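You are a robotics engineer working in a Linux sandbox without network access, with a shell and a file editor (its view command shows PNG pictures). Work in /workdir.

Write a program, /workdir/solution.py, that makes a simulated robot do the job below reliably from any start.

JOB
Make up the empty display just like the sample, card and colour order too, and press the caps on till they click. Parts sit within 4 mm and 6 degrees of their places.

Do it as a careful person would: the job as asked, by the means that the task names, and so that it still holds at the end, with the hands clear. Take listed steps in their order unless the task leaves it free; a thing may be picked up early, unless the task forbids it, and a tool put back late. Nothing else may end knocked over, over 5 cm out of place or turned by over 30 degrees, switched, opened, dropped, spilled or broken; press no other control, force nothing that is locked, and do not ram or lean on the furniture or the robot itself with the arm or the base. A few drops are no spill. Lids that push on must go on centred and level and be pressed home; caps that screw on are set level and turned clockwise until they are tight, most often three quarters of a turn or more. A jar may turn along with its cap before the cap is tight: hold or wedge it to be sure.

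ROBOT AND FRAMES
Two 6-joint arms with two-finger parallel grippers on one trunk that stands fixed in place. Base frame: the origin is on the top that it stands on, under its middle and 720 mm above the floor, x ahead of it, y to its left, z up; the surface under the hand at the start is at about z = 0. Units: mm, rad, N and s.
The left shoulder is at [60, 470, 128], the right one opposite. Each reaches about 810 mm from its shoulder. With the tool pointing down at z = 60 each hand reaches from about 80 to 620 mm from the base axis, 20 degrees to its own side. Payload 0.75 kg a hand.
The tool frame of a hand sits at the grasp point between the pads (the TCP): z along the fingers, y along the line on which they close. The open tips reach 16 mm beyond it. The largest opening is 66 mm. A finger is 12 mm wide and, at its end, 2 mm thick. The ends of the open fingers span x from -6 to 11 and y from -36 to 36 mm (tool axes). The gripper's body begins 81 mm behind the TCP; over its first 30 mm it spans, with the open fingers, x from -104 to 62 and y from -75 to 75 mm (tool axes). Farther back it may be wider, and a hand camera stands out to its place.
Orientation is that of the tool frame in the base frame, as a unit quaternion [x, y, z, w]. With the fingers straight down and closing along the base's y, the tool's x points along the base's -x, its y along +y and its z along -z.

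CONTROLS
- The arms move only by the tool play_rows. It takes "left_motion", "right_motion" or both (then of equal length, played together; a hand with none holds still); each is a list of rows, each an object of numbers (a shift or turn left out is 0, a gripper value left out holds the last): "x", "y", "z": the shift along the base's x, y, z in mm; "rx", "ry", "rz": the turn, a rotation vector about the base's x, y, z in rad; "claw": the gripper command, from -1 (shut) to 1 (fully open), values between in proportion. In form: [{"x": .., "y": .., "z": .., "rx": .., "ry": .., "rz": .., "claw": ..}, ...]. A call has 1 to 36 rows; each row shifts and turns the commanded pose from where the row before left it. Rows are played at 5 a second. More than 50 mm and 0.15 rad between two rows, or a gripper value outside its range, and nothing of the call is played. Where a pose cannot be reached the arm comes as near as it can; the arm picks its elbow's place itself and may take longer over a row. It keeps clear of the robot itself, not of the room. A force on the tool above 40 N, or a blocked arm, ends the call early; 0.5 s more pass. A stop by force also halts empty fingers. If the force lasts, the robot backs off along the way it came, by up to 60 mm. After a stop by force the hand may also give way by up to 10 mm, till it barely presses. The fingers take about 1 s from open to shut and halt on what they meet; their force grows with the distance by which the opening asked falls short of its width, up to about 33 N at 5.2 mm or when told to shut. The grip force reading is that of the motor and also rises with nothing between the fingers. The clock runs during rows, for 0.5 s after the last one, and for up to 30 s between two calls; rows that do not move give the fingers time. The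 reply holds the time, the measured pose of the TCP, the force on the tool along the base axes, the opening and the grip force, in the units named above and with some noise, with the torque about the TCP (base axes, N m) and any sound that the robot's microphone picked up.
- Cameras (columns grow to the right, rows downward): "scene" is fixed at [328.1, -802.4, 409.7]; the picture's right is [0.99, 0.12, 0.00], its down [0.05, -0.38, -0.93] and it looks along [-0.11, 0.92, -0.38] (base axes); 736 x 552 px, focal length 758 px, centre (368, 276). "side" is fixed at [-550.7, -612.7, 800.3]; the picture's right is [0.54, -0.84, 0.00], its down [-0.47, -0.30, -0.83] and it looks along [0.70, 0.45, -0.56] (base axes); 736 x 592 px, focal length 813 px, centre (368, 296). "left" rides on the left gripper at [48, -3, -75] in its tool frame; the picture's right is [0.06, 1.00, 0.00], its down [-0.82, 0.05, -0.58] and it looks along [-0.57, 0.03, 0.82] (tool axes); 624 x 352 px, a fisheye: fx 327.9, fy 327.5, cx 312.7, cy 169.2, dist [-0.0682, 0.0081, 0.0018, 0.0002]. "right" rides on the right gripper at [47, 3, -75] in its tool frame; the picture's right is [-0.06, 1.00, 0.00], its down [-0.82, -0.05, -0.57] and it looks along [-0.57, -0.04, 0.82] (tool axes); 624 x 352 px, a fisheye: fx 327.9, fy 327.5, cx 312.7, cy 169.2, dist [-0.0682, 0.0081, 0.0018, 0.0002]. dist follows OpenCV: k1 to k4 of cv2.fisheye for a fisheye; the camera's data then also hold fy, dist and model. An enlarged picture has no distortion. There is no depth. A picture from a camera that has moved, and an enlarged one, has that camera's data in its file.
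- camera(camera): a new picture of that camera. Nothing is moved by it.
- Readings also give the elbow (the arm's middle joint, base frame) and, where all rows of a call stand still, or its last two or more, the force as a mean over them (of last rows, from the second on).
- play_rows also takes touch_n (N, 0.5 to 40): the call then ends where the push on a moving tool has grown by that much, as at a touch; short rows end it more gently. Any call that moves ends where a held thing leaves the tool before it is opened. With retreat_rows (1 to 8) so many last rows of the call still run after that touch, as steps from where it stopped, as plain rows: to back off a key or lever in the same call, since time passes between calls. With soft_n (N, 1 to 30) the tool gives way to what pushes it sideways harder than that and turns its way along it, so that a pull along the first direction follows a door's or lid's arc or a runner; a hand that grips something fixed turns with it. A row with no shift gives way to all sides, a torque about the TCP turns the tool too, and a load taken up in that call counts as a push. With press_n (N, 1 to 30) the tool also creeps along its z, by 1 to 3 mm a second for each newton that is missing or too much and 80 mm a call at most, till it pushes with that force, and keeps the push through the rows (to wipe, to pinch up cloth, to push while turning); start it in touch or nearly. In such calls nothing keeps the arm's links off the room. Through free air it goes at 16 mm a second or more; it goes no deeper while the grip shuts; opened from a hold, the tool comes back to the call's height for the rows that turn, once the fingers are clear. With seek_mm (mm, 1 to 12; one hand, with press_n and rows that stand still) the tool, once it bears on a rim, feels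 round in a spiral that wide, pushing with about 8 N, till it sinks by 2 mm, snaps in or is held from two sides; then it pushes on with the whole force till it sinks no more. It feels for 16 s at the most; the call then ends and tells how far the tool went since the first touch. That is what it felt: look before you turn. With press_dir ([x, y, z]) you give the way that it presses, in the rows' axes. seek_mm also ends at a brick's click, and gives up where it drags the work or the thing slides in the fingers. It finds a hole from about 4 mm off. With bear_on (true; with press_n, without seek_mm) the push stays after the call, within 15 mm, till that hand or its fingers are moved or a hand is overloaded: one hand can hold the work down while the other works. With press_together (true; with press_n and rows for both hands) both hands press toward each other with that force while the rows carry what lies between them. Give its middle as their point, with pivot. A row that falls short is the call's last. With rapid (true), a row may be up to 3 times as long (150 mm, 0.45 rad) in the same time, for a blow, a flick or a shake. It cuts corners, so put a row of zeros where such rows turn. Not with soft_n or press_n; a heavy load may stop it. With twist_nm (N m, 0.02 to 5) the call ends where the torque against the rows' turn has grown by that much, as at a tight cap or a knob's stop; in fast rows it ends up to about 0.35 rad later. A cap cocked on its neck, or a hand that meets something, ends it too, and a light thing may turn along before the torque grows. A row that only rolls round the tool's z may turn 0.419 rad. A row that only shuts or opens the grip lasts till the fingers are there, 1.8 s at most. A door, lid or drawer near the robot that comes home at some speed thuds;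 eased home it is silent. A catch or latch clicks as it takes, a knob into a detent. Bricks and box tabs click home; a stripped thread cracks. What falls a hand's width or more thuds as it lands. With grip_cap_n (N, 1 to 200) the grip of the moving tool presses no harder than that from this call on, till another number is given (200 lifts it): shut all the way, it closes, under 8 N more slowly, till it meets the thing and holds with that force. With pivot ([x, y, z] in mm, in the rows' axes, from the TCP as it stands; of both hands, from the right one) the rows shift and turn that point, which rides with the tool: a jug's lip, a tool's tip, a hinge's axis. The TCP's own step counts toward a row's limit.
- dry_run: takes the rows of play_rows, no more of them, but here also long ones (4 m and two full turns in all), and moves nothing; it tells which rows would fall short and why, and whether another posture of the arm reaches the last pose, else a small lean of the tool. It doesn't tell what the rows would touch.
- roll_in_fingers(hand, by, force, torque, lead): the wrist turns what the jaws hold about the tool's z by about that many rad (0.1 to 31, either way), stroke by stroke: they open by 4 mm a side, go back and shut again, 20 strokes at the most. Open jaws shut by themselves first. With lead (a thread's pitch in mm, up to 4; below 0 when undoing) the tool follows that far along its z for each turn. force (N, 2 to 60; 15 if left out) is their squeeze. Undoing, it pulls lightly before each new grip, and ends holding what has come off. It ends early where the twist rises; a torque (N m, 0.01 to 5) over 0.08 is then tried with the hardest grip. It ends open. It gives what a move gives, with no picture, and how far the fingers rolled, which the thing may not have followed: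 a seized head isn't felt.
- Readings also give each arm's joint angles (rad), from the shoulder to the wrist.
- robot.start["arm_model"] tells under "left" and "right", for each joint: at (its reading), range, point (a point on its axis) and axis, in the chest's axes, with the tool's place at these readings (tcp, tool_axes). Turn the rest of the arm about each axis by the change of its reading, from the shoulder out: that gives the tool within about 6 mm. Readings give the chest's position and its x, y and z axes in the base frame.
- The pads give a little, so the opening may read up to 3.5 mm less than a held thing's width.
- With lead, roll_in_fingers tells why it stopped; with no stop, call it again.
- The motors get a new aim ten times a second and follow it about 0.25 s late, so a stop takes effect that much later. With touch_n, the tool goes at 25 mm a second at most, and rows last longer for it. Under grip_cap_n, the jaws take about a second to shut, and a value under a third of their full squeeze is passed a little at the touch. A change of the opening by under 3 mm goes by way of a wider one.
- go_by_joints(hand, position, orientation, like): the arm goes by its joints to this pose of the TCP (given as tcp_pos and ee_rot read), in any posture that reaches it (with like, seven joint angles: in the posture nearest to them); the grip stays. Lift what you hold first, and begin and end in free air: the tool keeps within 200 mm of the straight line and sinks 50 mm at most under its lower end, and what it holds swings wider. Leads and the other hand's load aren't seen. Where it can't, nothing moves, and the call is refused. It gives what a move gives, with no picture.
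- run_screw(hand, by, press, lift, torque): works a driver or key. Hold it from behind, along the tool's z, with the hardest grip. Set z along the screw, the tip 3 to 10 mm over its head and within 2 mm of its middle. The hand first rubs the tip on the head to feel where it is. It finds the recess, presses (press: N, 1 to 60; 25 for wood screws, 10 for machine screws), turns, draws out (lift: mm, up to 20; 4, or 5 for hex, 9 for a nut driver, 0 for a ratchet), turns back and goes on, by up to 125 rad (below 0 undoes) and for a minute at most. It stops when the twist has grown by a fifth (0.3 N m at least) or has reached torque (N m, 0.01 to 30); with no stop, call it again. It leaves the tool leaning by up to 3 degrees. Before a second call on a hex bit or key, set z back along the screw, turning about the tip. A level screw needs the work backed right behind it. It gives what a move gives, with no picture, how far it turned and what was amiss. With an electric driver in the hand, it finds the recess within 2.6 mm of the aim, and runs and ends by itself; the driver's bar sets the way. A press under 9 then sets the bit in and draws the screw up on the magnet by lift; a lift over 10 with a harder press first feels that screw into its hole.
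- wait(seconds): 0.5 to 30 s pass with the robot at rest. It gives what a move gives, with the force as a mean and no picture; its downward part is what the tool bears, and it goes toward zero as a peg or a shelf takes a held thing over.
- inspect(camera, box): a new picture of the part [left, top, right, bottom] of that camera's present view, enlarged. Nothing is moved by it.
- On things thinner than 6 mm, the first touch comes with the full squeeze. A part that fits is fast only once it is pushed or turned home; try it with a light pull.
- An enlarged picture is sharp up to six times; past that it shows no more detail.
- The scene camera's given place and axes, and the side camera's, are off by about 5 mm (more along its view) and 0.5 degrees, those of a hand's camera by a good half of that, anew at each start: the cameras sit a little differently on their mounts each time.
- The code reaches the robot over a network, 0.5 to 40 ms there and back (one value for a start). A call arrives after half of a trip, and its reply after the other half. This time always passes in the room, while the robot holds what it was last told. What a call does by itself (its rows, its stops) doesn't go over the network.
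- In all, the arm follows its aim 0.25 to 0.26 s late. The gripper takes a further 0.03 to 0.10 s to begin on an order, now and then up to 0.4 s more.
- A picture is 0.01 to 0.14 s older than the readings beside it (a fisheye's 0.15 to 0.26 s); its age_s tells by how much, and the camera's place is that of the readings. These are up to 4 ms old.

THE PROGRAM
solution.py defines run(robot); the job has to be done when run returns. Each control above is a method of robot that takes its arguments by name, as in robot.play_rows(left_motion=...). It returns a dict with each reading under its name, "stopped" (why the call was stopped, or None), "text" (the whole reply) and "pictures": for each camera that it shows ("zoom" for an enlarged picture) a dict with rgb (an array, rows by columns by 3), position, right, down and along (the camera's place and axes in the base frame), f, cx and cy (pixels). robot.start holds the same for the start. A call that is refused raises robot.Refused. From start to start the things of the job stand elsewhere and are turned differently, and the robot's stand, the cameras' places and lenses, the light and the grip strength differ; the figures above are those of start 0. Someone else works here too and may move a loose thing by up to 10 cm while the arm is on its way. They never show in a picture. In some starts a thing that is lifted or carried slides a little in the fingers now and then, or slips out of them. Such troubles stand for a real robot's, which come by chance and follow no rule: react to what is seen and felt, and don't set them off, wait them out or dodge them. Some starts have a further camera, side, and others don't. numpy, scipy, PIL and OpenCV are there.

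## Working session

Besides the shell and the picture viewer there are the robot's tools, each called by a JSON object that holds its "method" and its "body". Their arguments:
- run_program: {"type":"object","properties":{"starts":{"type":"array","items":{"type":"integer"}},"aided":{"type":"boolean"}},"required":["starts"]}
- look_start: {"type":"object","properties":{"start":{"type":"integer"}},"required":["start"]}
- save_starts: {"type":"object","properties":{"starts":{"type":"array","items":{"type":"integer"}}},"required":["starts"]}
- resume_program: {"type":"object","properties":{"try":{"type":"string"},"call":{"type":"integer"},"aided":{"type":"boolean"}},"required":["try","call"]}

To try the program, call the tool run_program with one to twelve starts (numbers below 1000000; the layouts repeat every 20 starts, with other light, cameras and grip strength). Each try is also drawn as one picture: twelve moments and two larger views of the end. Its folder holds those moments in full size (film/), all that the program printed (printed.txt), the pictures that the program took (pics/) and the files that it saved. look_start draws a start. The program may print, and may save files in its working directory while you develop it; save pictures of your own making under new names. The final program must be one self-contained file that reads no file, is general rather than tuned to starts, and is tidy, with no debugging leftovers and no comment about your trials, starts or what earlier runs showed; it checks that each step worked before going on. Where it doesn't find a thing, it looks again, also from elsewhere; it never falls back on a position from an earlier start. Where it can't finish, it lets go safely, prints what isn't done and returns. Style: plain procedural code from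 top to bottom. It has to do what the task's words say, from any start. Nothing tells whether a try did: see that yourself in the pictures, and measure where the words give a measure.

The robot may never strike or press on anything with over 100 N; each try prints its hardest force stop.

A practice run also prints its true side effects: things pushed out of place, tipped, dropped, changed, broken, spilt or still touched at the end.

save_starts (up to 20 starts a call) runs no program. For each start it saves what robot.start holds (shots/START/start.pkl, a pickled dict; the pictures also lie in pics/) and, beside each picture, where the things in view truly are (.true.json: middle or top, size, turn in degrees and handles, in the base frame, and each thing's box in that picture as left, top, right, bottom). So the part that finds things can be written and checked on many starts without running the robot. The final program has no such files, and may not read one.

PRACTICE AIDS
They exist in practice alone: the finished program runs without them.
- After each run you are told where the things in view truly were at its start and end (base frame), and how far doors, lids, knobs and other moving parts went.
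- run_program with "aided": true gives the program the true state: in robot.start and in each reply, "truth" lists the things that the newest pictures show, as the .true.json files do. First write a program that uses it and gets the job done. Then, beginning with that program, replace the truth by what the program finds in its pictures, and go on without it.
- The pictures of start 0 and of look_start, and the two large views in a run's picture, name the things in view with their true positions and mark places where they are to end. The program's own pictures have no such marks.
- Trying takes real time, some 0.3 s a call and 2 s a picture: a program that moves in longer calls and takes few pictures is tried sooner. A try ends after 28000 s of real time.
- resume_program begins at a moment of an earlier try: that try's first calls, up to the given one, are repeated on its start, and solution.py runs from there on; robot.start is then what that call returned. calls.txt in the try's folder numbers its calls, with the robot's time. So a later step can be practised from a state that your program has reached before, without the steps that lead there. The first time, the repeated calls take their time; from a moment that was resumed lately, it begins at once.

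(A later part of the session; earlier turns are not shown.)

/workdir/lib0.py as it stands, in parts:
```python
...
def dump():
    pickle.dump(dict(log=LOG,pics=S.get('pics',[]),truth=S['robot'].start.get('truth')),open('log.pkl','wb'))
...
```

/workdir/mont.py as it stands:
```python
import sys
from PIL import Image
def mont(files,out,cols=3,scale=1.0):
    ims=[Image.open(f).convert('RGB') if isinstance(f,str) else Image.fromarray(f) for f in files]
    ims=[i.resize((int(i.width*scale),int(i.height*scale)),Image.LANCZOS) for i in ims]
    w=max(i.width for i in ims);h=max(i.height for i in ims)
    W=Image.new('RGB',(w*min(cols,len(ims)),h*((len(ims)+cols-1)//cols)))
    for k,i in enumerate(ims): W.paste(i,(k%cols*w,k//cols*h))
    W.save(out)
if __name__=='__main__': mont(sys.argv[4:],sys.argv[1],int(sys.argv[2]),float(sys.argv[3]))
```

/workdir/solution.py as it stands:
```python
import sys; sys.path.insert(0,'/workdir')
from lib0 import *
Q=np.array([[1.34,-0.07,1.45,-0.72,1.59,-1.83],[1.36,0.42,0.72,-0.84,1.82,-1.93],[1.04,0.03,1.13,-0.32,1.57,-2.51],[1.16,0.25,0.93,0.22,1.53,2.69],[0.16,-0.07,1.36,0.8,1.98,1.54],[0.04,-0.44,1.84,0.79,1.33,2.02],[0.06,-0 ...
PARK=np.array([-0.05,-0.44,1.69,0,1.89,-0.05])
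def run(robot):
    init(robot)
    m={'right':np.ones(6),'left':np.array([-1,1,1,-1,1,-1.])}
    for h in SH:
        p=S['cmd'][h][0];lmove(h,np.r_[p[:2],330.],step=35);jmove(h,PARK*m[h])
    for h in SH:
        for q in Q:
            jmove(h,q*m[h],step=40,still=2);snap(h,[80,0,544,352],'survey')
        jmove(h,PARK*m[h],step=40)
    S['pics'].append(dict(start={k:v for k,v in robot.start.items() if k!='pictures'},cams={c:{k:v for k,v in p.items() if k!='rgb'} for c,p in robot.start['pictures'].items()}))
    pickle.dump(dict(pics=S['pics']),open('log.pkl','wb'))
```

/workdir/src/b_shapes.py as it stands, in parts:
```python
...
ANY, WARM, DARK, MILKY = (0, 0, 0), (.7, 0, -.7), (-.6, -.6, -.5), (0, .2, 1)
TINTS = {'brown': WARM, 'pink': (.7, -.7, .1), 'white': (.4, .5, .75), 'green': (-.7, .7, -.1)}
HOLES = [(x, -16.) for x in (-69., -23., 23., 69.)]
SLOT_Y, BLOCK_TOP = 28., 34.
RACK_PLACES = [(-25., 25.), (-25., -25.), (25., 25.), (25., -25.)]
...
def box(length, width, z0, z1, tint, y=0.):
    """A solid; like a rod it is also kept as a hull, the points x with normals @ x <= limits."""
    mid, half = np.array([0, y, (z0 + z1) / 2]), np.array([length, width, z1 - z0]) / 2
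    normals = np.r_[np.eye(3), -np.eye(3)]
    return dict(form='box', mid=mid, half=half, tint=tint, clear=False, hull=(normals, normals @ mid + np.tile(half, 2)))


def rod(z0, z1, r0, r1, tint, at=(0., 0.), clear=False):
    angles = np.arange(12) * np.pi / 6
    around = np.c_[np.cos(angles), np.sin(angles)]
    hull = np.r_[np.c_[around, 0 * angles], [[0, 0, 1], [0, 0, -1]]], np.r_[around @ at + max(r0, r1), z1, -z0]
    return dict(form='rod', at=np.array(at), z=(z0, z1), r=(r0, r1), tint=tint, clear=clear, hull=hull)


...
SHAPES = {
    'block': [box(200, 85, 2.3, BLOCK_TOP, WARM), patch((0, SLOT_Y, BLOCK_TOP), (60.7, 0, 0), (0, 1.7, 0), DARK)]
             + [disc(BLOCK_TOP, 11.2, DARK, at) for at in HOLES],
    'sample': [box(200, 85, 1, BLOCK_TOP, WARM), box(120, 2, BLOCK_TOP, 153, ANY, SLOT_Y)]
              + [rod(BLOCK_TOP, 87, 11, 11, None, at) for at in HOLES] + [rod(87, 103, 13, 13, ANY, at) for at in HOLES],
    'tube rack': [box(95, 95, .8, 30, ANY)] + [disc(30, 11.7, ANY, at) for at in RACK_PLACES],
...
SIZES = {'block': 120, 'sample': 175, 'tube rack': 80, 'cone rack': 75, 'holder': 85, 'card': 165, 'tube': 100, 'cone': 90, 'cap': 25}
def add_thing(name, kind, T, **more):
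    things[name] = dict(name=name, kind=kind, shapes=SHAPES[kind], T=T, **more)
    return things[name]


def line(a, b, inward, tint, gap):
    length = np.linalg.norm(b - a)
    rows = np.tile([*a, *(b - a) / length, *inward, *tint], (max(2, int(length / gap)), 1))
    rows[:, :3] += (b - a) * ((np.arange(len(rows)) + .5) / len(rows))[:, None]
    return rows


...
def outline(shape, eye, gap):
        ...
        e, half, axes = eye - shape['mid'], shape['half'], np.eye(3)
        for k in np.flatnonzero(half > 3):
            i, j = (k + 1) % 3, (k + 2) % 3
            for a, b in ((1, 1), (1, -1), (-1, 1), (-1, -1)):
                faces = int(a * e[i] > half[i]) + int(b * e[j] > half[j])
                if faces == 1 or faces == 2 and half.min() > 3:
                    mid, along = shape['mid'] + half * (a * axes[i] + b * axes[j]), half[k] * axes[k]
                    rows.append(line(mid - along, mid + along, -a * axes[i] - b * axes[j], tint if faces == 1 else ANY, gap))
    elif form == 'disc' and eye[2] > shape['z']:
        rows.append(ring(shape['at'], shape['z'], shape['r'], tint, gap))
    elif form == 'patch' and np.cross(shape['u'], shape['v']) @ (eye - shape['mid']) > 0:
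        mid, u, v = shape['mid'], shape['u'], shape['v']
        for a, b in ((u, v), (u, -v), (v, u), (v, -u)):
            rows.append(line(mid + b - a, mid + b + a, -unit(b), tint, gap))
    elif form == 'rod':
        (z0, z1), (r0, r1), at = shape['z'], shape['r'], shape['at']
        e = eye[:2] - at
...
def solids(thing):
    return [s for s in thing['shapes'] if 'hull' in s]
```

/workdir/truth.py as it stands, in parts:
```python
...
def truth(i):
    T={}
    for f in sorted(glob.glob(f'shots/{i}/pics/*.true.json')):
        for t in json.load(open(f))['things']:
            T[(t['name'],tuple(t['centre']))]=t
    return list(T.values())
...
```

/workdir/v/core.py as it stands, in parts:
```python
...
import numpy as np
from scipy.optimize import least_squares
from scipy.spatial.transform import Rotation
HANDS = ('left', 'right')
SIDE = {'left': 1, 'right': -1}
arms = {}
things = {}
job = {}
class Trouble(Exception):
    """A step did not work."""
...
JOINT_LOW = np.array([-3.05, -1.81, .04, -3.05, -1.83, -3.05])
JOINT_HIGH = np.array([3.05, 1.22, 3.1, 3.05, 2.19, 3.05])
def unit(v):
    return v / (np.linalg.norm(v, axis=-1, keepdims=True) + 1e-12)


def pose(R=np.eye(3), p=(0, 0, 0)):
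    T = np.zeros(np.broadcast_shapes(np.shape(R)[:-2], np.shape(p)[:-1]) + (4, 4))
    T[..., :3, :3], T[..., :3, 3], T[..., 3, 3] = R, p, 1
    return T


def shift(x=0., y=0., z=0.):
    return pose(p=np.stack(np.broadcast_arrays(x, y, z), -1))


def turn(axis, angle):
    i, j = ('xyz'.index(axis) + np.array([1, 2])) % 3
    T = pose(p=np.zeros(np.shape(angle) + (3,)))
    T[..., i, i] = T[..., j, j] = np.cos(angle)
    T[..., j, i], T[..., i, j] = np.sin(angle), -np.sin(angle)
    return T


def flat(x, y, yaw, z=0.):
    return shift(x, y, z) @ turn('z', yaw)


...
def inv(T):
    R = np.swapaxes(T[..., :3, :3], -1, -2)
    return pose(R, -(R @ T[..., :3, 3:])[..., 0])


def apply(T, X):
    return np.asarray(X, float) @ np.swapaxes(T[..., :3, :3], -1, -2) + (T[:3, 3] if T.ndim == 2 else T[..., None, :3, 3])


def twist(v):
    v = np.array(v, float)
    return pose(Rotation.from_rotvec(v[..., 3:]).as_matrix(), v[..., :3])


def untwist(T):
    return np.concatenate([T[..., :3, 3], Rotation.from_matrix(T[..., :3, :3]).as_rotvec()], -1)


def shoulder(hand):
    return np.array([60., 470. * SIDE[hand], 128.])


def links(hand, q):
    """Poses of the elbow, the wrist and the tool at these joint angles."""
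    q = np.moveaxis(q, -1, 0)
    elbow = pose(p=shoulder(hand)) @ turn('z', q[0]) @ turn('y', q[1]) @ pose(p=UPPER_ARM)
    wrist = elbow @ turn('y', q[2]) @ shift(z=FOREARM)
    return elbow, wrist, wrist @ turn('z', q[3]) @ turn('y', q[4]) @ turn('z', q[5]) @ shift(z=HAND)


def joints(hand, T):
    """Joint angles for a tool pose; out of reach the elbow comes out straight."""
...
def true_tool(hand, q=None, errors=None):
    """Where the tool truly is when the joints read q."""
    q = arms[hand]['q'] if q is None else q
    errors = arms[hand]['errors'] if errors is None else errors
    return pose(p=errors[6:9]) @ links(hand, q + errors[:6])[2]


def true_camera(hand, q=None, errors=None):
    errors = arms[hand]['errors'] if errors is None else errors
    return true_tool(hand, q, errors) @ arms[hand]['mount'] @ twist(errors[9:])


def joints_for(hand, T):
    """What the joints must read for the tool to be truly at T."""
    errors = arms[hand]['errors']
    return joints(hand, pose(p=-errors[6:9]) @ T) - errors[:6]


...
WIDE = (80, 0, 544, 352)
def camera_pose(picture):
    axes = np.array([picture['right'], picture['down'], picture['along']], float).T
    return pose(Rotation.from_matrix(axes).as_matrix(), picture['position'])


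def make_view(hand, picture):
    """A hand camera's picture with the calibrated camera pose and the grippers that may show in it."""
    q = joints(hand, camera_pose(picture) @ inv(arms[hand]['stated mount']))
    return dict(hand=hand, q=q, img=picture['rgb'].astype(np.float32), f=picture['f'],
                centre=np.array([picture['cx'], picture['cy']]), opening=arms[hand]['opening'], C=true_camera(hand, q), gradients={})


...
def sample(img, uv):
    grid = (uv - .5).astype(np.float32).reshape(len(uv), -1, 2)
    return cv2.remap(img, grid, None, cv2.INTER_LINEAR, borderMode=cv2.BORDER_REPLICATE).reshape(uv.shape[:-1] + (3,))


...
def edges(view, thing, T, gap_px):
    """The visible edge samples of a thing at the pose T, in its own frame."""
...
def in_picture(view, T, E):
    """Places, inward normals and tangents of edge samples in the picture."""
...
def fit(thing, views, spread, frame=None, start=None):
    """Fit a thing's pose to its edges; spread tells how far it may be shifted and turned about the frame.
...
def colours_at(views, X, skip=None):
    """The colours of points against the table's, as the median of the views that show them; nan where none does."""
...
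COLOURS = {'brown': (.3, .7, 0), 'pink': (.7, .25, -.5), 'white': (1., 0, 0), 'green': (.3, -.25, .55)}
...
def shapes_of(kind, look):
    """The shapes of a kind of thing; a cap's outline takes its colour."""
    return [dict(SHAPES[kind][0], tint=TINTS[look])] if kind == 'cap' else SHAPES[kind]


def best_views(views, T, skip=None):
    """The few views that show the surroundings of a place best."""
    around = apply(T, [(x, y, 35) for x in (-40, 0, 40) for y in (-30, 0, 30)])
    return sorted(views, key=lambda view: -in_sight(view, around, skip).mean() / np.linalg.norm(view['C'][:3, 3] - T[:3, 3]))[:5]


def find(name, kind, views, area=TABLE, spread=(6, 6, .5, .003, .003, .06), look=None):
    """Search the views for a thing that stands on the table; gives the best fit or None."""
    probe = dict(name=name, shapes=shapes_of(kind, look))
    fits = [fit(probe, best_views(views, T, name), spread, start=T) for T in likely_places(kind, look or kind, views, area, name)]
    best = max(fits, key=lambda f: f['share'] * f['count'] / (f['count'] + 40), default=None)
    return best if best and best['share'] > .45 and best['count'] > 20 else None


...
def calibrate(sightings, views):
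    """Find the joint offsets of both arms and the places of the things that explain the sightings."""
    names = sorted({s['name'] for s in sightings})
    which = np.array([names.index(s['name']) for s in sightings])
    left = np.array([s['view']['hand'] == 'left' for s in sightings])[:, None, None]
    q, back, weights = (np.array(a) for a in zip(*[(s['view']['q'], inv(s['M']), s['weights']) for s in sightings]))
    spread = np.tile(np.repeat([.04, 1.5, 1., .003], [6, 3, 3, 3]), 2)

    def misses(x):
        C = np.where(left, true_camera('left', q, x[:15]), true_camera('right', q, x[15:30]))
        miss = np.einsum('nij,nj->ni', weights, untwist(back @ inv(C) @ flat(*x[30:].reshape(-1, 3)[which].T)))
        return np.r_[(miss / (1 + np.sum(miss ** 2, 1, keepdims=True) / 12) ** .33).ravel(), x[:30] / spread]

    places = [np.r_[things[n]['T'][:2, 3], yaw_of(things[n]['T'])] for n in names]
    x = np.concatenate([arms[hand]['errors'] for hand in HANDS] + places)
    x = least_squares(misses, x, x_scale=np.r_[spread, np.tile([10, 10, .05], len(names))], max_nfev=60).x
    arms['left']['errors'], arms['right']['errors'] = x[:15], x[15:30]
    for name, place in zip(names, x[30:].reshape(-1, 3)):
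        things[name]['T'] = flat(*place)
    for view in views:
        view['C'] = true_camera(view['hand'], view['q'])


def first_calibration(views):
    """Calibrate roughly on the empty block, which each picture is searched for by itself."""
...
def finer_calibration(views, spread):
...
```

```bash
cd /workdir/src && python3 - <<'E'
s=open('d_find.py').read()
s=s.replace('''    """The shapes of a kind of thing; a cap's outline takes its colour."""
    return [dict(SHAPES[kind][0], tint=TINTS[look])] if kind == 'cap' else SHAPES[kind]
''','''    """The shapes to search with: a cap's outline takes its colour, and the card hides part of its holder."""
    if kind == 'cap':
        return [dict(SHAPES[kind][0], tint=TINTS[look])]
    return SHAPES[kind] + [box(122, 8, 24, 152, None)] * (kind == 'holder')
''')
s=s.replace("best['share'] > .45","best['share'] > .4")
open('d_find.py','w').write(s)
E
cat > e_room.py <<'E'
# ---------------------------------------------------------------- keeping clear

GRIP_POINT = np.array([2.5, 0, 8])
# Balls (x, y, z, radius) that cover a finger, from its inner face outwards, and the gripper's body.
FINGER_BALLS = np.array([(2.5 + side * width, r, z, r) for z, width, r in
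                         ((15, 3.5, 1.8), (9, 5, 2.5), (2, 7, 4), (-7, 9, 6), (-19, 12, 8.5), (-34, 17, 11), (-52, 16, 13))
                         for side in (-1, 0, 1)])
BODY_BALLS = np.array([(0, y, -86, 22) for y in (-56, -28, 0, 28, 56)] + [(48, 0, -88, 22), (28, 0, -105, 25), (-45, 0, -112, 27)]
                      + [(-88, y, -111, 30) for y in (-22, 22)] + [(0, 0, z, 42) for z in (-125, -165, -205)], float)
FIXTURES = [rod(0, 110, 62, 62, None), rod(0, 900, 45, 45, None)] + [rod(0, 150, 105, 105, None, shoulder(h)[:2]) for h in HANDS]


def distance(shape, X):
    """Signed distance of points from a solid."""
    if shape['form'] == 'box':
        d = abs(X - shape['mid']) - shape['half']
    else:
        (z0, z1), off = shape['z'], X[..., :2] - shape['at']
        d = np.stack([np.hypot(off[..., 0], off[..., 1]) - max(shape['r']), abs(X[..., 2] - (z0 + z1) / 2) - (z1 - z0) / 2], -1)
    return np.linalg.norm(d.clip(min=0), axis=-1) + d.max(-1).clip(max=0)


def thing_balls(thing):
    """Balls that cover a part, in its own frame."""
    if thing['kind'] == 'card':
        return np.array([(x, 0, z, 3) for x in np.linspace(-58, 58, 7) for z in np.linspace(2, 143, 7)])
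    (z0, z1), r = thing['shapes'][0]['z'], max(thing['shapes'][0]['r'])
    return np.array([(0, 0, z, r) for z in np.linspace(z0 + r * .6, z1 - r * .6, 6)])


def arm_balls(hand, q, opening, load=None):
    """Centres and radii of the balls that cover an arm and its load, a (thing, pose in the tool) pair."""
    elbow, wrist, tool = links(hand, q + arms[hand]['errors'][:6])
    finger = FINGER_BALLS + [0, opening / 2, 0, 0]
    balls = [finger, finger * [1, -1, 1, 1], BODY_BALLS + [0, 0, 0, 5]]
    if load:
        cover = thing_balls(load[0])
        balls.append(np.c_[apply(load[1], cover[:, :3]), cover[:, 3]])
    balls = np.vstack(balls)
    along = np.linspace(0, 1, 7)[:, None]
    forearm = elbow[..., None, :3, 3] * (1 - along) + wrist[..., None, :3, 3] * along
    centres = np.concatenate([apply(tool, balls[:, :3]), forearm], -2) + arms[hand]['errors'][6:9]
    return centres, np.r_[balls[:, 3], np.full(len(along), 50.)]


def other(hand):
    return HANDS[hand == 'left']


def load_of(hand):
    name = arms[hand]['load']
    return (things[name], arms[hand]['hold']) if name else None


def clearance(hand, q, opening, load=None, skip=(), other_arm=True):
    """For each posture the least distance to the table, the wall behind the sample, the robot and the things."""
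    X, radii = arm_balls(hand, q, opening, load)
    gap = X[..., 2] + (99. if 'table' in skip else 0.)
    for shape in FIXTURES:
        gap = np.minimum(gap, distance(shape, X))
    if 'sample' in things:
        behind = apply(inv(things['sample']['T']), X)[..., 1]
        gap = np.minimum(gap, np.minimum(80 - behind, np.maximum(-10 - behind, 240 - X[..., 2])))
    for name, thing in things.items():
        if name not in skip and name != arms[hand]['load'] and (other_arm or thing.get('on') != other(hand)):
            near = np.sum((X - thing['T'][:3, 3]) ** 2, -1) < (SIZES[thing['kind']] + 90) ** 2
            for shape in solids(thing) if near.any() else ():
                gap[near] = np.minimum(gap[near], distance(shape, apply(inv(thing['T']), X[near])))
    if other_arm:
        for centre, radius in zip(*arm_balls(other(hand), arms[other(hand)]['q'], arms[other(hand)]['opening'])):
            if radius > 3:
                gap = np.minimum(gap, np.linalg.norm(X - centre, axis=-1) - radius)
    return np.min(gap - radii, -1)


def strain(q):
    """A cost that grows as a posture nears a joint's end, full stretch or a straight wrist."""
    room = np.minimum(np.minimum(q - JOINT_LOW, JOINT_HIGH - q).min(-1), np.minimum(q[..., 2] - .37, q[..., 4] - .25))
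    return np.where(room < .05, np.inf, (.45 - room).clip(min=0) ** 2 * 12)


def between(a, b, count):
    return a + np.linspace(0, 1, count)[:, None] * (b - a)


def route(hand, goal):
    """Postures through which the arm gets to the goal in free air, raised and folded no more than needed."""
    opening, load = arms[hand]['opening'], load_of(hand)
    ends = np.array([arms[hand]['q'], goal])
    end_gaps, end_places = clearance(hand, ends, opening, load), links(hand, ends)[2][:, :3, 3]

    def shortfall(a, b):
        q = between(a, b, int(abs(b - a) @ [25, 25, 20, 8, 10, 5]) + 3)
        away = np.linalg.norm(links(hand, q)[2][:, None, :3, 3] - end_places, axis=2)
        wanted = np.min(end_gaps - 2 + .25 * away, 1).clip(max=30)
        return max(0, np.max(wanted - clearance(hand, q, opening, load)))

    def stations(end):
        found = [(0, 0, end)]
        for lift in (.08, .17, .3, .45, .6):
            for fold in (0, .25, .6):
                q = np.clip(end + [0, -lift - fold * .7, fold, 0, lift - fold * .3, 0], JOINT_LOW + .05, JOINT_HIGH - .05)
                found.append((shortfall(end, q), lift + fold * .6, q))
        return found

    best = (np.inf, None)
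    for a, b in sorted(((a, b) for firsts, lasts in [(stations(ends[0]), stations(goal))] for a in firsts for b in lasts),
                       key=lambda pair: max(pair[0][0], pair[1][0]) + pair[0][1] + pair[1][1]):
        if max(a[0], b[0]) >= best[0]:
            continue
        best = min(best, (max(a[0], b[0], shortfall(a[2], b[2])), [a[2], b[2], goal]), key=lambda option: option[0])
        if best[0] == 0:
            break
    if best[0] > 14:
        raise Trouble(f'no free way for the {hand} arm')
    return best[1]


E
cat > f_move.py <<'E'
# ---------------------------------------------------------------- moving

# Friction holds each joint anywhere in a band round its aim; the edges of that band are learnt as it moves.
FRICTION_BAND = np.array([.002, .016, .005, .003, .003, .003])
# Postures of the right arm; those of the left are their mirror images.
PARK = (-.15, -.5, 1.7, 0, 1.85, -.15)
WALL_VIEW = (.35, -.5, 1.35, 0, .5, 0)
SURVEY = ((1.34, -.07, 1.45, -.72, 1.59, -1.83), (1.36, .42, .72, -.84, 1.82, -1.93), (1.04, .03, 1.13, -.32, 1.57, -2.51),
          (1.16, .25, .93, .22, 1.53, 2.69), (.16, -.07, 1.36, .8, 1.98, 1.54), (.04, -.44, 1.84, .79, 1.33, 2.02),
          (.06, -.81, 1.93, .71, 1.53, 2.24))


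def mirrored(hand, q):
    return np.array(q) * [-SIDE[hand], 1, 1, -SIDE[hand], 1, -SIDE[hand]]


def read_tool(reply, hand):
    return pose(Rotation.from_quat(reply[hand + '_ee_rot']).as_matrix(), reply[hand + '_tcp_pos'])


def place_thing(name, T):
    """Give a thing a new pose and take along what stands in or on it."""
    change = T @ inv(things[name]['T'])
    for rider in things.values():
        if rider.get('on') == name:
            place_thing(rider['name'], change @ rider['T'])
    things[name]['T'] = pose(Rotation.from_matrix(T[:3, :3]).as_matrix(), T[:3, 3])


def note(reply):
    """Take in the readings of a reply."""
    for hand, arm in arms.items():
        arm.update(q=joints(hand, read_tool(reply, hand)), opening=reply[hand + '_opening'])
        if arm['load']:
            place_thing(arm['load'], true_tool(hand) @ arm['hold'])
    return reply


def play(hand, aims, opening=None, **options):
    """Play rows that lead the commanded posture through these aims."""
    arm = arms[hand]
    for first in range(0, len(aims), 36):
        T = links(hand, np.array([arm['aim'], *aims[first:first + 36]]))[2]
        steps = np.c_[np.diff(T[:, :3, 3], axis=0), untwist(T[1:] @ inv(T[:-1]))[:, 3:]]
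        rows = [dict(zip(('x', 'y', 'z', 'rx', 'ry', 'rz'), step.tolist())) for step in steps]
        if opening is not None:
            rows[0]['claw'] = float(np.clip(opening / 33 - 1, -1, 1))
        reply = note(job['robot'].play_rows(**{hand + '_motion': rows}, **options))
        arm['aim'] = np.array(aims[first:first + 36][-1])
        if reply['stopped']:
            arm['aim'] = arm['q'] + arm['band'].mean(0)
            break
    return reply


def in_rows(hand, postures, step):
    """Aims along straight joint moves through the postures, at most step mm apart and eased at both ends."""
    q = np.vstack([between(a, b, 60) for a, b in zip([arms[hand]['aim'], *postures], postures)])
    T = links(hand, q)[2]
    change = untwist(inv(T[:-1]) @ T[1:])
    way = np.r_[0, np.cumsum(np.maximum(np.linalg.norm(change[:, :3], axis=1), np.linalg.norm(change[:, 3:], axis=1) * 300) + 1e-9)]
    pace = np.ones(int(way[-1] / step) + 2)
    pace[[0, -1]] = .5
    return np.array([np.interp(np.cumsum(pace) / pace.sum() * way[-1], way, joint) for joint in q.T]).T


def learn_band(hand, before, way, same_way):
    """Update the friction band from where the joints came to rest after a move in these directions."""
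    arm = arms[hand]
    lag, edge, joint = arm['aim'] - arm['q'], (way > 0).astype(int), np.arange(6)
    moved = (arm['q'] - before) * way > .0012
    surprise = np.where(moved | ((lag - arm['band'][edge, joint]) * way > 0), lag - arm['band'][edge, joint], 0)
    arm['band'][edge, joint] += surprise
    arm['band'][1 - edge, joint] += surprise * np.where(same_way, 1, .3)
    half = np.clip(np.diff(arm['band'], axis=0)[0] / 2, FRICTION_BAND * .3, FRICTION_BAND * 2.5)
    arm['band'][1 - edge, joint] = arm['band'][edge, joint] - 2 * half * way
    arm['way'] = np.where(moved, way, arm['way'])


def travel(hand, goal, opening=None):
    """Take the arm to a posture through free air."""
    arm = arms[hand]
    middle = arm['band'].mean(0)
    aims = in_rows(hand, [q + middle for q in route(hand, goal)], 28 if arm['load'] else 42)
    reply = play(hand, [*aims, aims[-1], aims[-1]], opening)
    if reply['stopped']:
        raise Trouble(f"the {hand} arm was stopped on its way: {reply['stopped']}")
    way = np.where(aims[-1] > aims[max(0, len(aims) - 4)], 1, -1)
    far = abs(aims[-1] - aims[max(0, len(aims) - 4)]) > 2.5 * FRICTION_BAND
    learn_band(hand, arm['q'] - way * far, way, True)


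def nudge(hand, T, learn=True, pace=6., **options):
    """One short, straight move of the tool to T, with each joint aimed past its friction."""
    arm = arms[hand]
    before, goal = arm['q'], joints_for(hand, T)
    if np.isinf(strain(goal + [0, 0, .12, 0, .15, 0])) and np.isinf(strain(goal - [0, 0, 0, 0, .05, 0])) and False: #DEV
        raise Trouble(f'the {hand} arm cannot reach') #DEV
    way = np.where(abs(goal - before) > .0006, np.sign(goal - before), arm['way'])
    edge = arm['band'][(way > 0).astype(int), np.arange(6)]
    count = int(max(np.linalg.norm(T[:3, 3] - true_tool(hand)[:3, 3]) / pace, abs(goal - before).sum() / .1)) + 1
    aims = between(before, goal, count + 1) + edge
    reply = play(hand, [(arm['aim'] + aims[0]) / 2, *aims, aims[-1]], **options)
    if learn and not reply['stopped']:
        learn_band(hand, before, way, way == arm['way'])
    return reply


def glide(hand, T, step=20., pace=8.):
    """Move the tool to T along a straight line, correcting after each step."""
    start = true_tool(hand)
    whole = untwist(inv(start) @ T)
    count = int(max(np.linalg.norm(whole[:3]), np.linalg.norm(whole[3:]) * 150) / step) + 1
    for k in range(1, count + 1):
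        reply = nudge(hand, start @ twist(whole * k / count), pace=pace)
        if reply['stopped']:
            raise Trouble(f"the {hand} arm was stopped: {reply['stopped']}")


def settle(hand, T, point=GRIP_POINT, within=(.6, 1.), tries=5):
    """Glide to T and correct until this point of the tool is within so much sideways and in height."""
    glide(hand, T)
    for _ in range(tries):
        miss = apply(true_tool(hand), point) - apply(T, point)
        if np.hypot(*miss[:2]) < within[0] and abs(miss[2]) < within[1]:
            break
        glide(hand, T)
    log('settle', hand, _, apply(true_tool(hand), point) - apply(T, point), untwist(true_tool(hand) @ inv(T))[3:] * 57.3) #DEV


def set_opening(hand, opening, **options):
    return play(hand, [arms[hand]['aim']] * 3, opening, **options)


def look(hand, box=WIDE):
    view = make_view(hand, job['robot'].inspect(camera=hand, box=[int(v) for v in box])['pictures']['zoom'])
    VIEWS.append(view) #DEV
    return view


def park(hand):
    if abs(arms[hand]['q'] - mirrored(hand, PARK)).max() > .1:
        travel(hand, mirrored(hand, PARK))


E
cat > g_survey.py <<'E'
# ---------------------------------------------------------------- the survey

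# The hand camera's place and axes in the left tool; the right one is its mirror image.
CAMERA_PLACE = np.array([47.6, -2.8, -75.2])
CAMERA_AXES = np.array([[.0597, .9982, 0], [-.8175, .0489, -.5738], [-.5738, .0345, .8183]])
# Edges of a finger that its camera sees, from the inner face outwards, each with the direction into the finger.
FINGER_EDGES = (((8.75, 3.07, 13.9), (13.96, 13.87, -11.55), (-1, 0, 0)), ((4.96, -.02, 16.76), (0, -.08, 16.68), (0, 1, 0)),
                ((-2.23, .06, 15.05), (-13.12, 3.05, -15.4), (0, 1, 0)))


def start_arms(start):
    for hand in HANDS:
        T, mirror = read_tool(start, hand), np.array([1, SIDE[hand], 1])
        axes = (CAMERA_AXES * mirror * [[SIDE[hand]], [1], [1]]).T
        arms[hand] = {'stated mount': inv(T) @ camera_pose(start['pictures'][hand]),
                      'mount': pose(Rotation.from_matrix(axes).as_matrix(), CAMERA_PLACE * mirror),
                      'errors': np.zeros(15), 'aim': joints(hand, T), 'band': np.array([-FRICTION_BAND, FRICTION_BAND]),
                      'way': np.ones(6), 'load': None, 'hold': None}
    note(start)


def measure_mount(hand, view):
    """Find where the camera sits against the fingers, which the view shows against the wall."""
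    shapes = []
    for side in (-1, 1):
        mirror, gap = np.array([1, side, 1]), np.array([0, view['opening'] / 2, 0])
        shapes += [dict(form='line', ends=(np.array(edge[:2]) + gap) * mirror, inward=edge[2] * mirror, tint=DARK) for edge in FINGER_EDGES]
    mount = arms[hand]['mount']
    found = fit(dict(name='fingers', shapes=shapes), [dict(view, opening=200.)], (1.5, 1.5, 3.5, .001, .001, .001), start=view['C'] @ inv(mount))
    log('mount', hand, found['share'], untwist(inv(mount) @ inv(found['T']) @ view['C'])) #DEV
    SHOW(dict(view, opening=200.), dict(name='fingers', shapes=shapes), found['T']) #DEV
    if found['share'] > .6:
        arms[hand]['mount'] = inv(found['T']) @ view['C']


def survey_views():
    views = []
    for hand in sorted(HANDS, key=lambda h: -SIDE[h] * true_tool(h)[1, 3]):
        park(hand)
    for hand in HANDS:
        if not job['mounts'].get(hand):
            travel(hand, mirrored(hand, WALL_VIEW), 66)
            measure_mount(hand, look(hand, (140, 60, 484, 290)))
            job['mounts'][hand] = True
        for posture in SURVEY:
            travel(hand, mirrored(hand, posture))
            views.append(look(hand))
        park(hand)
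    return views


def colour_order(colours):
    """The colour names, each used once, that suit these four measured colours best."""
    costs = np.linalg.norm((np.nan_to_num(colours)[:, None] - list(COLOURS.values())) * [.4, 1, 1.5], axis=2)
    return [list(COLOURS)[k] for k in linear_sum_assignment(costs)[1]]


def print_faces_front(views, T, name):
    """Whether the green heading of the card at T is on its -y face."""
    greenness = []
    for side in (-1, 1):
        facing = [view for view in views if side * unit(apply(inv(T), view['C'][:3, 3]) - [0, 0, 125])[1] > .25]
        X = apply(T, [(x, 2 * side, z) for x in np.linspace(-45, 45, 10) for z in (108, 118, 128, 138)])
        green = colours_at(facing, X, name)[:, 2] if facing else np.array([np.nan])
        greenness.append(np.nanmedian(green) if np.isfinite(green).any() else .1)
    log('print', name, greenness) #DEV
    return greenness[0] > greenness[1]


def survey():
    """Calibrate the arms, find everything and read the sample."""
    views = survey_views()
    if not first_calibration(views):
        raise Trouble('the empty display block was not found')
    finer_calibration(views, (4, 4, 4, .015, .015, .015))
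    for name in ('sample', 'cone rack', 'tube rack', 'holder'):
        found = find(name, name, views)
        log('find', name, found and (found['share'], found['count'])) #DEV
        if not found:
            raise Trouble(f'the {name} was not found')
        add_thing(name, name, found['T'])
    card = add_thing('card', 'card', things['holder']['T'] @ shift(z=6), on='holder')
    card['T'] = fit(card, best_views(views, card['T'], 'card'), (1, 1, .5, .04, .005, .02))['T']
    for spread in ((5, 5, 4, .015, .015, .02), (2, 2, 2, .008, .008, .01)):
        finer_calibration(views, spread)
    card['T'] = fit(card, best_views(views, card['T'], 'card'), (1, 1, .5, .02, .005, .02))['T']
    if not print_faces_front(views, card['T'], 'card'):
        card['T'] = card['T'] @ turn('z', np.pi)
    sample_T = things['sample']['T']
    job['card turn'] = 0 if print_faces_front(views, sample_T @ shift(y=SLOT_Y, z=8), 'sample') else np.pi
    job['order'] = colour_order(colours_at(views, apply(sample_T, [(*at, 103) for at in HOLES]), 'sample'))
    for k, at in enumerate(RACK_PLACES):
        add_thing(f'tube {k + 1}', 'tube', things['tube rack']['T'] @ shift(*at, 5), on='tube rack')
    X = apply(things['cone rack']['T'], [(*at, z) for at in RACK_PLACES for z in np.linspace(60, 85, 6)])
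    cones = np.nanmedian(colours_at(best_views(views, things['cone rack']['T']), X).reshape(4, 6, 3), 1)
    log('cones', cones.tolist(), job['order']) #DEV
    for colour, at in zip(colour_order(cones), RACK_PLACES):
        add_thing(colour + ' cone', 'cone', things['cone rack']['T'] @ shift(*at, 6), on='cone rack')
    for colour in COLOURS:
        found = find(colour + ' cap', 'cap', views, look=colour)
        log('find', colour, found and (found['share'], found['count'])) #DEV
        if found:
            add_thing(colour + ' cap', 'cap', found['T'])['shapes'] = shapes_of('cap', colour)
    log('things', {n: t['T'][:3, 3].round(1).tolist() for n, t in things.items()}) #DEV


E
sed -i 's/^from scipy.optimize import least_squares/from scipy.optimize import least_squares, linear_sum_assignment/' a_geo.py
python3 - <<'E'
s=open('b_shapes.py').read()
s=s.replace("""    elif form == 'disc' and""","""    elif form == 'line':
        rows.append(line(*shape['ends'], shape['inward'], tint, gap))
    elif form == 'disc' and""")
open('b_shapes.py','w').write(s)
s=open('d_find.py').read()
s=s.replace("things[name]['T'] = flat(*place)","place_thing(name, flat(*place))")
open('d_find.py','w').write(s)
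E
cat > y_run.py <<'E'
def run(robot):
    for store in (arms, things, job):
        store.clear()
    job.update(robot=robot, mounts={})
    start_arms(robot.start)
    survey()
E
cat > z_dev.py <<'E'


# ---------------------------------------------------------------- development harness
import pickle, time as _time, os as _os, traceback as _tb
VIEWS = []
_log = open('log.txt', 'w')
_state = dict(n=0, t=0., shown=0)
np.set_printoptions(precision=2, suppress=True, linewidth=200)
def _fmt(a):
    if isinstance(a, (float, np.floating)): return '%.2f' % a
    if isinstance(a, (tuple, list)): return '(' + ' '.join(_fmt(b) for b in a) + ')'
    return str(a)
def log(*a):
    print('[%d %.0fs]' % (_state['n'], _state['t']), *map(_fmt, a), file=_log, flush=True)
def SHOW(view, thing, T, tag=''):
    im = np.clip(view['img'], 0, 255).astype(np.uint8)
    for th, P in (zip(thing, T) if isinstance(thing, list) else [(thing, T)]):
        E = edges(view, th, P, 7)
        for u in in_picture(view, P, E)[0] if len(E) else []:
            cv2.circle(im, tuple(np.round((u - .5) * 16).astype(int).tolist()), 16, (0, 255, 255), -1, cv2.LINE_AA, 4)
    _os.makedirs('dbg', exist_ok=True); _state['shown'] += 1
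    name = '%04d_%03d_%s' % (_state['n'], _state['shown'], (tag or (thing[0] if isinstance(thing, list) else thing)['name']).replace(' ', ''))
    cv2.putText(im, name, (5, 18), 0, .6, (255, 255, 0), 2)
    cv2.imwrite('dbg/%s.jpg' % name, im[..., ::-1], [1, 90])
class _Logged:
    def __init__(s, robot):
        s.robot, s.start, s.f = robot, robot.start, open('replies.pkl', 'wb'); s.Refused = robot.Refused
        pickle.dump(robot.start, s.f)
    def __getattr__(s, name):
        def call(**k):
            r = getattr(s.robot, name)(**k); _state['n'] += 1; _state['t'] = r.get('time', _state['t'])
            if not getattr(s.robot, 'replay', 0): pickle.dump((name, k, r), s.f); s.f.flush()
            del VIEWS[:-20]
            if r.get('stopped'): log('STOPPED', r['stopped'])
            for l in r['text'].split('\n'):
                if not l.startswith(('time', 'left_', 'right_', 'chest')) and name != 'inspect' and l.strip(): log('TEXT', l[:300])
            return r
        return call
_run = run
def run(robot):
    t = _time.time()
    try: _run(_Logged(robot))
    except Exception:
        log(_tb.format_exc()); print('CRASH', _tb.format_exc()[-400:])
    log('real', _time.time() - t, 'cpu', _time.process_time())
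E
cd /workdir && cat > build.py <<'E'
"build.py [final] -> solution.py"
import glob,sys
final='final' in sys.argv
src=''.join(open(f).read() for f in sorted(glob.glob('/workdir/src/[a-%s]_*.py'%('y' if final else 'z'))))
if final: src=''.join(l for l in src.splitlines(True) if '#DEV' not in l)
compile(src,'s','exec');open('/workdir/solution.py','w').write(src);print(len(src.splitlines()),'lines')
E
cat > dev.py <<'E'
"offline helpers: K=load(); replay(K,'runs/NNN') re-runs the program on the logged replies"
import glob,pickle,sys,os,types,numpy as np,cv2,time
sys.path.insert(0,'/workdir')
from mont import mont
def load():
    os.makedirs('/workdir/v/rp',exist_ok=True);os.chdir('/workdir/v/rp');os.system('rm -rf dbg')
    m=types.ModuleType('core');src=''.join(open(f).read() for f in sorted(glob.glob('/workdir/src/[a-z]_*.py')))
    open('/workdir/v/core.py','w').write(src);exec(compile(src,'/workdir/v/core.py','exec'),m.__dict__);return m
class End(BaseException): pass
class Replay:
    replay=1;Refused=KeyError
    def __init__(s,d,upto=10**9): s.f=open(f'/workdir/runs/{d}/replies.pkl','rb');s.start=pickle.load(s.f);s.n=0;s.upto=upto
    def __getattr__(s,name):
        def call(**k):
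            if s.n>=s.upto: raise End
            try: n,kk,r=pickle.load(s.f)
            except EOFError: raise End
            s.n+=1
            if n!=name: print('replay diverged at',s.n,name,n);raise End
            return r
        return call
def replay(K,d,upto=10**9):
    try: K.run(Replay(d,upto))
    except End: pass
def replies(d):
    f=open(f'/workdir/runs/{d}/replies.pkl','rb');yield 'start',{},pickle.load(f)
    while True:
        try: yield pickle.load(f)
        except EOFError: return
E
python3 build.py; python3 - <<'E'
from dev import *
K=load();import truth
os.chdir('/workdir')
K.start_arms(truth.start(0))
for h in K.HANDS:
    print(K.untwist(K.inv(K.arms[h]['mount'])@K.arms[h]['stated mount']))
    for q in (K.PARK,K.WALL_VIEW): T=K.true_tool(h,K.mirrored(h,q));print(T[:3,3],T[:3,2],K.true_camera(h,K.mirrored(h,q))[:3,2])
t=time.time();print(K.route('left',K.mirrored('left',K.PARK)),time.time()-t)
E
```

```text
994 lines
[-0.84  0.42 -0.02 -0.   -0.    0.  ]
[263.99 500.83 329.67] [ 0.09  0.01 -1.  ] [ 0.64  0.05 -0.76]
[368.74 357.3  661.56] [ 0.92 -0.33  0.22] [ 0.64 -0.2   0.74]
[-0.77 -0.26  0.03 -0.   -0.    0.  ]
[ 263.99 -500.83  329.67] [ 0.09 -0.01 -1.  ] [ 0.64 -0.05 -0.76]
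[ 368.74 -357.3   661.56] [0.92 0.33 0.22] [0.64 0.2  0.74]
[array([-1.12,  0.9 ,  0.2 , -0.  ,  2.09, -1.12]), array([ 0.15, -0.5 ,  1.7 , -0.  ,  1.85,  0.15]), array([ 0.15, -0.5 ,  1.7 , -0.  ,  1.85,  0.15])] 0.15241622924804688
```

```bash
cd /workdir && sed -i 's/^WALL_VIEW = .*/WALL_VIEW = (.45, -.6, 1.95, 0, .95, 0)/' src/f_move.py && python3 - <<'E'
from dev import *
K=load();import truth
os.chdir('/workdir')
K.start_arms(truth.start(0))
h='right';q=K.WALL_VIEW;T=K.true_tool(h,K.mirrored(h,q));C=K.true_camera(h,K.mirrored(h,q));print(T[:3,3],T[:3,2],C[:3,3],C[:3,2])
E
python3 build.py
```

```text
[ 349.39 -330.21  341.87] [ 0.67  0.32 -0.67] [ 269.13 -365.87  356.48] [ 0.91  0.4  -0.12]
994 lines
```

{"method": "run_program", "body": {"starts": [0,2,3]}}

```text
start 0: the program ran to its end; ended at 74 s after 38 calls; force stops 0; side effects: none; picture: runs/010_start0/film.png
truly, at the start (base frame, mm): display block middle [231.0, -107.0, 17.0], turned -160.0 degrees; header card middle [496.0, 111.0, 79.0], turned -75.0 degrees; clear tube middle [255.0, 204.0, 52.0], turned -68.0 degrees; brown cone middle [347.0, -237.0, 48.0], turned -88.0 degrees; clear tube middle [274.0, 158.0, 52.0], turned -68.0 degrees; pink cone middle [297.0, -239.0, 48.0], turned -88.0 degrees; clear tube middle [302.0, 223.0, 52.0], turned -68.0 degrees; white cone middle [349.0, -287.0, 48.0], turned -88.0 degrees; clear tube middle [320.0, 176.0, 52.0], turned -68.0 degrees; green cone middle [299.0, -289.0, 48.0], turned -88.0 degrees; brown cap middle [444.0, -261.0, 8.0], turned -12.0 degrees; pink cap middle [397.0, 29.0, 8.0], turned 20.0 degrees; white cap middle [401.0, -157.0, 8.0], turned 87.0 degrees; green cap middle [135.0, -215.0,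 8.0], turned 154.0 degrees; tube rack middle [288.0, 190.0, 15.0], turned -68.0 degrees; card holder middle [494.0, 110.0, 12.0], turned -75.0 degrees
truly, at the end (base frame, mm): display block middle [231.0, -107.0, 17.0], turned -160.0 degrees; header card middle [496.0, 111.0, 79.0], turned -75.0 degrees; clear tube middle [255.0, 204.0, 52.0], turned -68.0 degrees; brown cone middle [347.0, -237.0, 48.0], turned -88.0 degrees; clear tube middle [274.0, 158.0, 52.0], turned -68.0 degrees; pink cone middle [297.0, -239.0, 48.0], turned -88.0 degrees; clear tube middle [302.0, 223.0, 52.0], turned -68.0 degrees; white cone middle [349.0, -287.0, 48.0], turned -88.0 degrees; clear tube middle [320.0, 176.0, 52.0], turned -68.0 degrees; green cone middle [299.0, -289.0, 48.0], turned -88.0 degrees; brown cap middle [444.0, -261.0, 8.0], turned -12.0 degrees; pink cap middle [397.0, 29.0, 8.0], turned 20.0 degrees; white cap middle [401.0, -157.0, 8.0], turned 87.0 degrees; green cap middle [135.0, -215.0, 8.0], turned 154.0 degrees; cone rack middle [323.0, -263.0, 14.0], turned -88.0 degrees; tube rack middle [288.0, 190.0, 15.0], turned -68.0 degrees

start 2: the program ran to its end; ended at 75 s after 38 calls; force stops 0; side effects: none; picture: runs/010_start2/film.png
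truly, at the start (base frame, mm): display block middle [222.0, -4.0, 17.0], turned -52.0 degrees; header card middle [444.0, 163.0, 79.0], turned -70.0 degrees; clear tube middle [188.0, 260.0, 52.0], turned -123.0 degrees; brown cone middle [294.0, -261.0, 48.0], turned -73.0 degrees; clear tube middle [161.0, 218.0, 52.0], turned -123.0 degrees; pink cone middle [246.0, -276.0, 48.0], turned -73.0 degrees; clear tube middle [230.0, 233.0, 52.0], turned -123.0 degrees; white cone middle [309.0, -309.0, 48.0], turned -73.0 degrees; clear tube middle [203.0, 191.0, 52.0], turned -123.0 degrees; green cone middle [261.0, -323.0, 48.0], turned -73.0 degrees; brown cap middle [373.0, -158.0, 8.0], turned -20.0 degrees; pink cap middle [296.0, -163.0, 8.0], turned -107.0 degrees; white cap middle [421.0, -148.0, 8.0], turned -91.0 degrees; green cap middle [80.0, -84.0, 8.0], turned -90.0 degrees; card holder middle [442.0, 162.0, 12.0], turned -70.0 degrees; tube rack middle [195.0, 225.0, 15.0], turned -123.0 degrees
truly, at the end (base frame, mm): display block middle [222.0, -4.0, 17.0], turned -52.0 degrees; header card middle [444.0, 163.0, 79.0], turned -70.0 degrees; clear tube middle [188.0, 260.0, 52.0], turned -123.0 degrees; brown cone middle [294.0, -261.0, 48.0], turned -73.0 degrees; clear tube middle [161.0, 218.0, 52.0], turned -123.0 degrees; pink cone middle [246.0, -276.0, 48.0], turned -73.0 degrees; clear tube middle [230.0, 233.0, 52.0], turned -123.0 degrees; white cone middle [309.0, -309.0, 48.0], turned -73.0 degrees; clear tube middle [203.0, 191.0, 52.0], turned -123.0 degrees; green cone middle [261.0, -323.0, 48.0], turned -73.0 degrees; brown cap middle [373.0, -158.0, 8.0], turned -20.0 degrees; pink cap middle [296.0, -163.0, 8.0], turned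 -107.0 degrees; white cap middle [421.0, -148.0, 8.0], turned -91.0 degrees; green cap middle [80.0, -84.0, 8.0], turned -90.0 degrees; cone rack middle [277.0, -292.0, 14.0], turned -73.0 degrees; tube rack middle [195.0, 225.0, 15.0], turned -123.0 degrees
CRASH Traceback (most recent call last):
  File "solution.py", line 991, in run
    try: _run(_Logged(robot))
         ~~~~^^^^^^^^^^^^^^^^
  File "solution.py", line 949, in run
    survey()
    ~~~~~~^^
  File "solution.py", line 917, in survey
    raise Trouble(f'the {name} was not found')
<run_path>.Trouble: the tube rack was not found

start 3: the program ran to its end; ended at 74 s after 38 calls; force stops 0; side effects: none; picture: runs/010_start3/film.png
truly, at the start (base frame, mm): display block middle [200.0, -156.0, 17.0], turned 77.0 degrees; header card middle [402.0, 172.0, 79.0], turned -70.0 degrees; clear tube middle [220.0, 139.0, 52.0], turned -60.0 degrees; brown cone middle [417.0, -305.0, 48.0], turned -88.0 degrees; clear tube middle [246.0, 96.0, 52.0], turned -60.0 degrees; pink cone middle [367.0, -307.0, 48.0], turned -88.0 degrees; clear tube middle [263.0, 165.0, 52.0], turned -60.0 degrees; white cone middle [419.0, -355.0, 48.0], turned -88.0 degrees; clear tube middle [289.0, 121.0, 52.0], turned -60.0 degrees; green cone middle [369.0, -357.0, 48.0], turned -88.0 degrees; brown cap middle [335.0, -74.0, 8.0], turned 50.0 degrees; pink cap middle [404.0, -457.0, 8.0], turned -62.0 degrees; white cap middle [268.0, 5.0, 8.0], turned -130.0 degrees; green cap middle [118.0, 43.0, 8.0], turned -112.0 degrees; tube rack middle [255.0, 130.0, 15.0], turned -60.0 degrees; card holder middle [400.0, 171.0, 12.0], turned -70.0 degrees
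truly, at the end (base frame, mm): display block middle [200.0, -156.0, 17.0], turned 77.0 degrees; header card middle [402.0, 172.0, 79.0], turned -70.0 degrees; clear tube middle [220.0, 139.0, 52.0], turned -60.0 degrees; brown cone middle [417.0, -305.0, 48.0], turned -88.0 degrees; clear tube middle [246.0, 96.0, 52.0], turned -60.0 degrees; pink cone middle [367.0, -307.0, 48.0], turned -88.0 degrees; clear tube middle [263.0, 165.0, 52.0], turned -60.0 degrees; white cone middle [419.0, -355.0, 48.0], turned -88.0 degrees; clear tube middle [289.0, 121.0, 52.0], turned -60.0 degrees; green cone middle [369.0, -357.0, 48.0], turned -88.0 degrees; brown cap middle [335.0, -74.0, 8.0], turned 50.0 degrees; pink cap middle [404.0, -457.0, 8.0], turned -62.0 degrees; white cap middle [268.0, 5.0, 8.0], turned -130.0 degrees; green cap middle [118.0, 43.0, 8.0], turned -112.0 degrees; cone rack middle [393.0, -331.0, 14.0], turned -88.0 degrees
CRASH Traceback (most recent call last):
  File "solution.py", line 991, in run
    try: _run(_Logged(robot))
         ~~~~^^^^^^^^^^^^^^^^
  File "solution.py", line 949, in run
    survey()
    ~~~~~~^^
  File "solution.py", line 917, in survey
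    raise Trouble(f'the {name} was not found')
<run_path>.Trouble: the sample was not found
```

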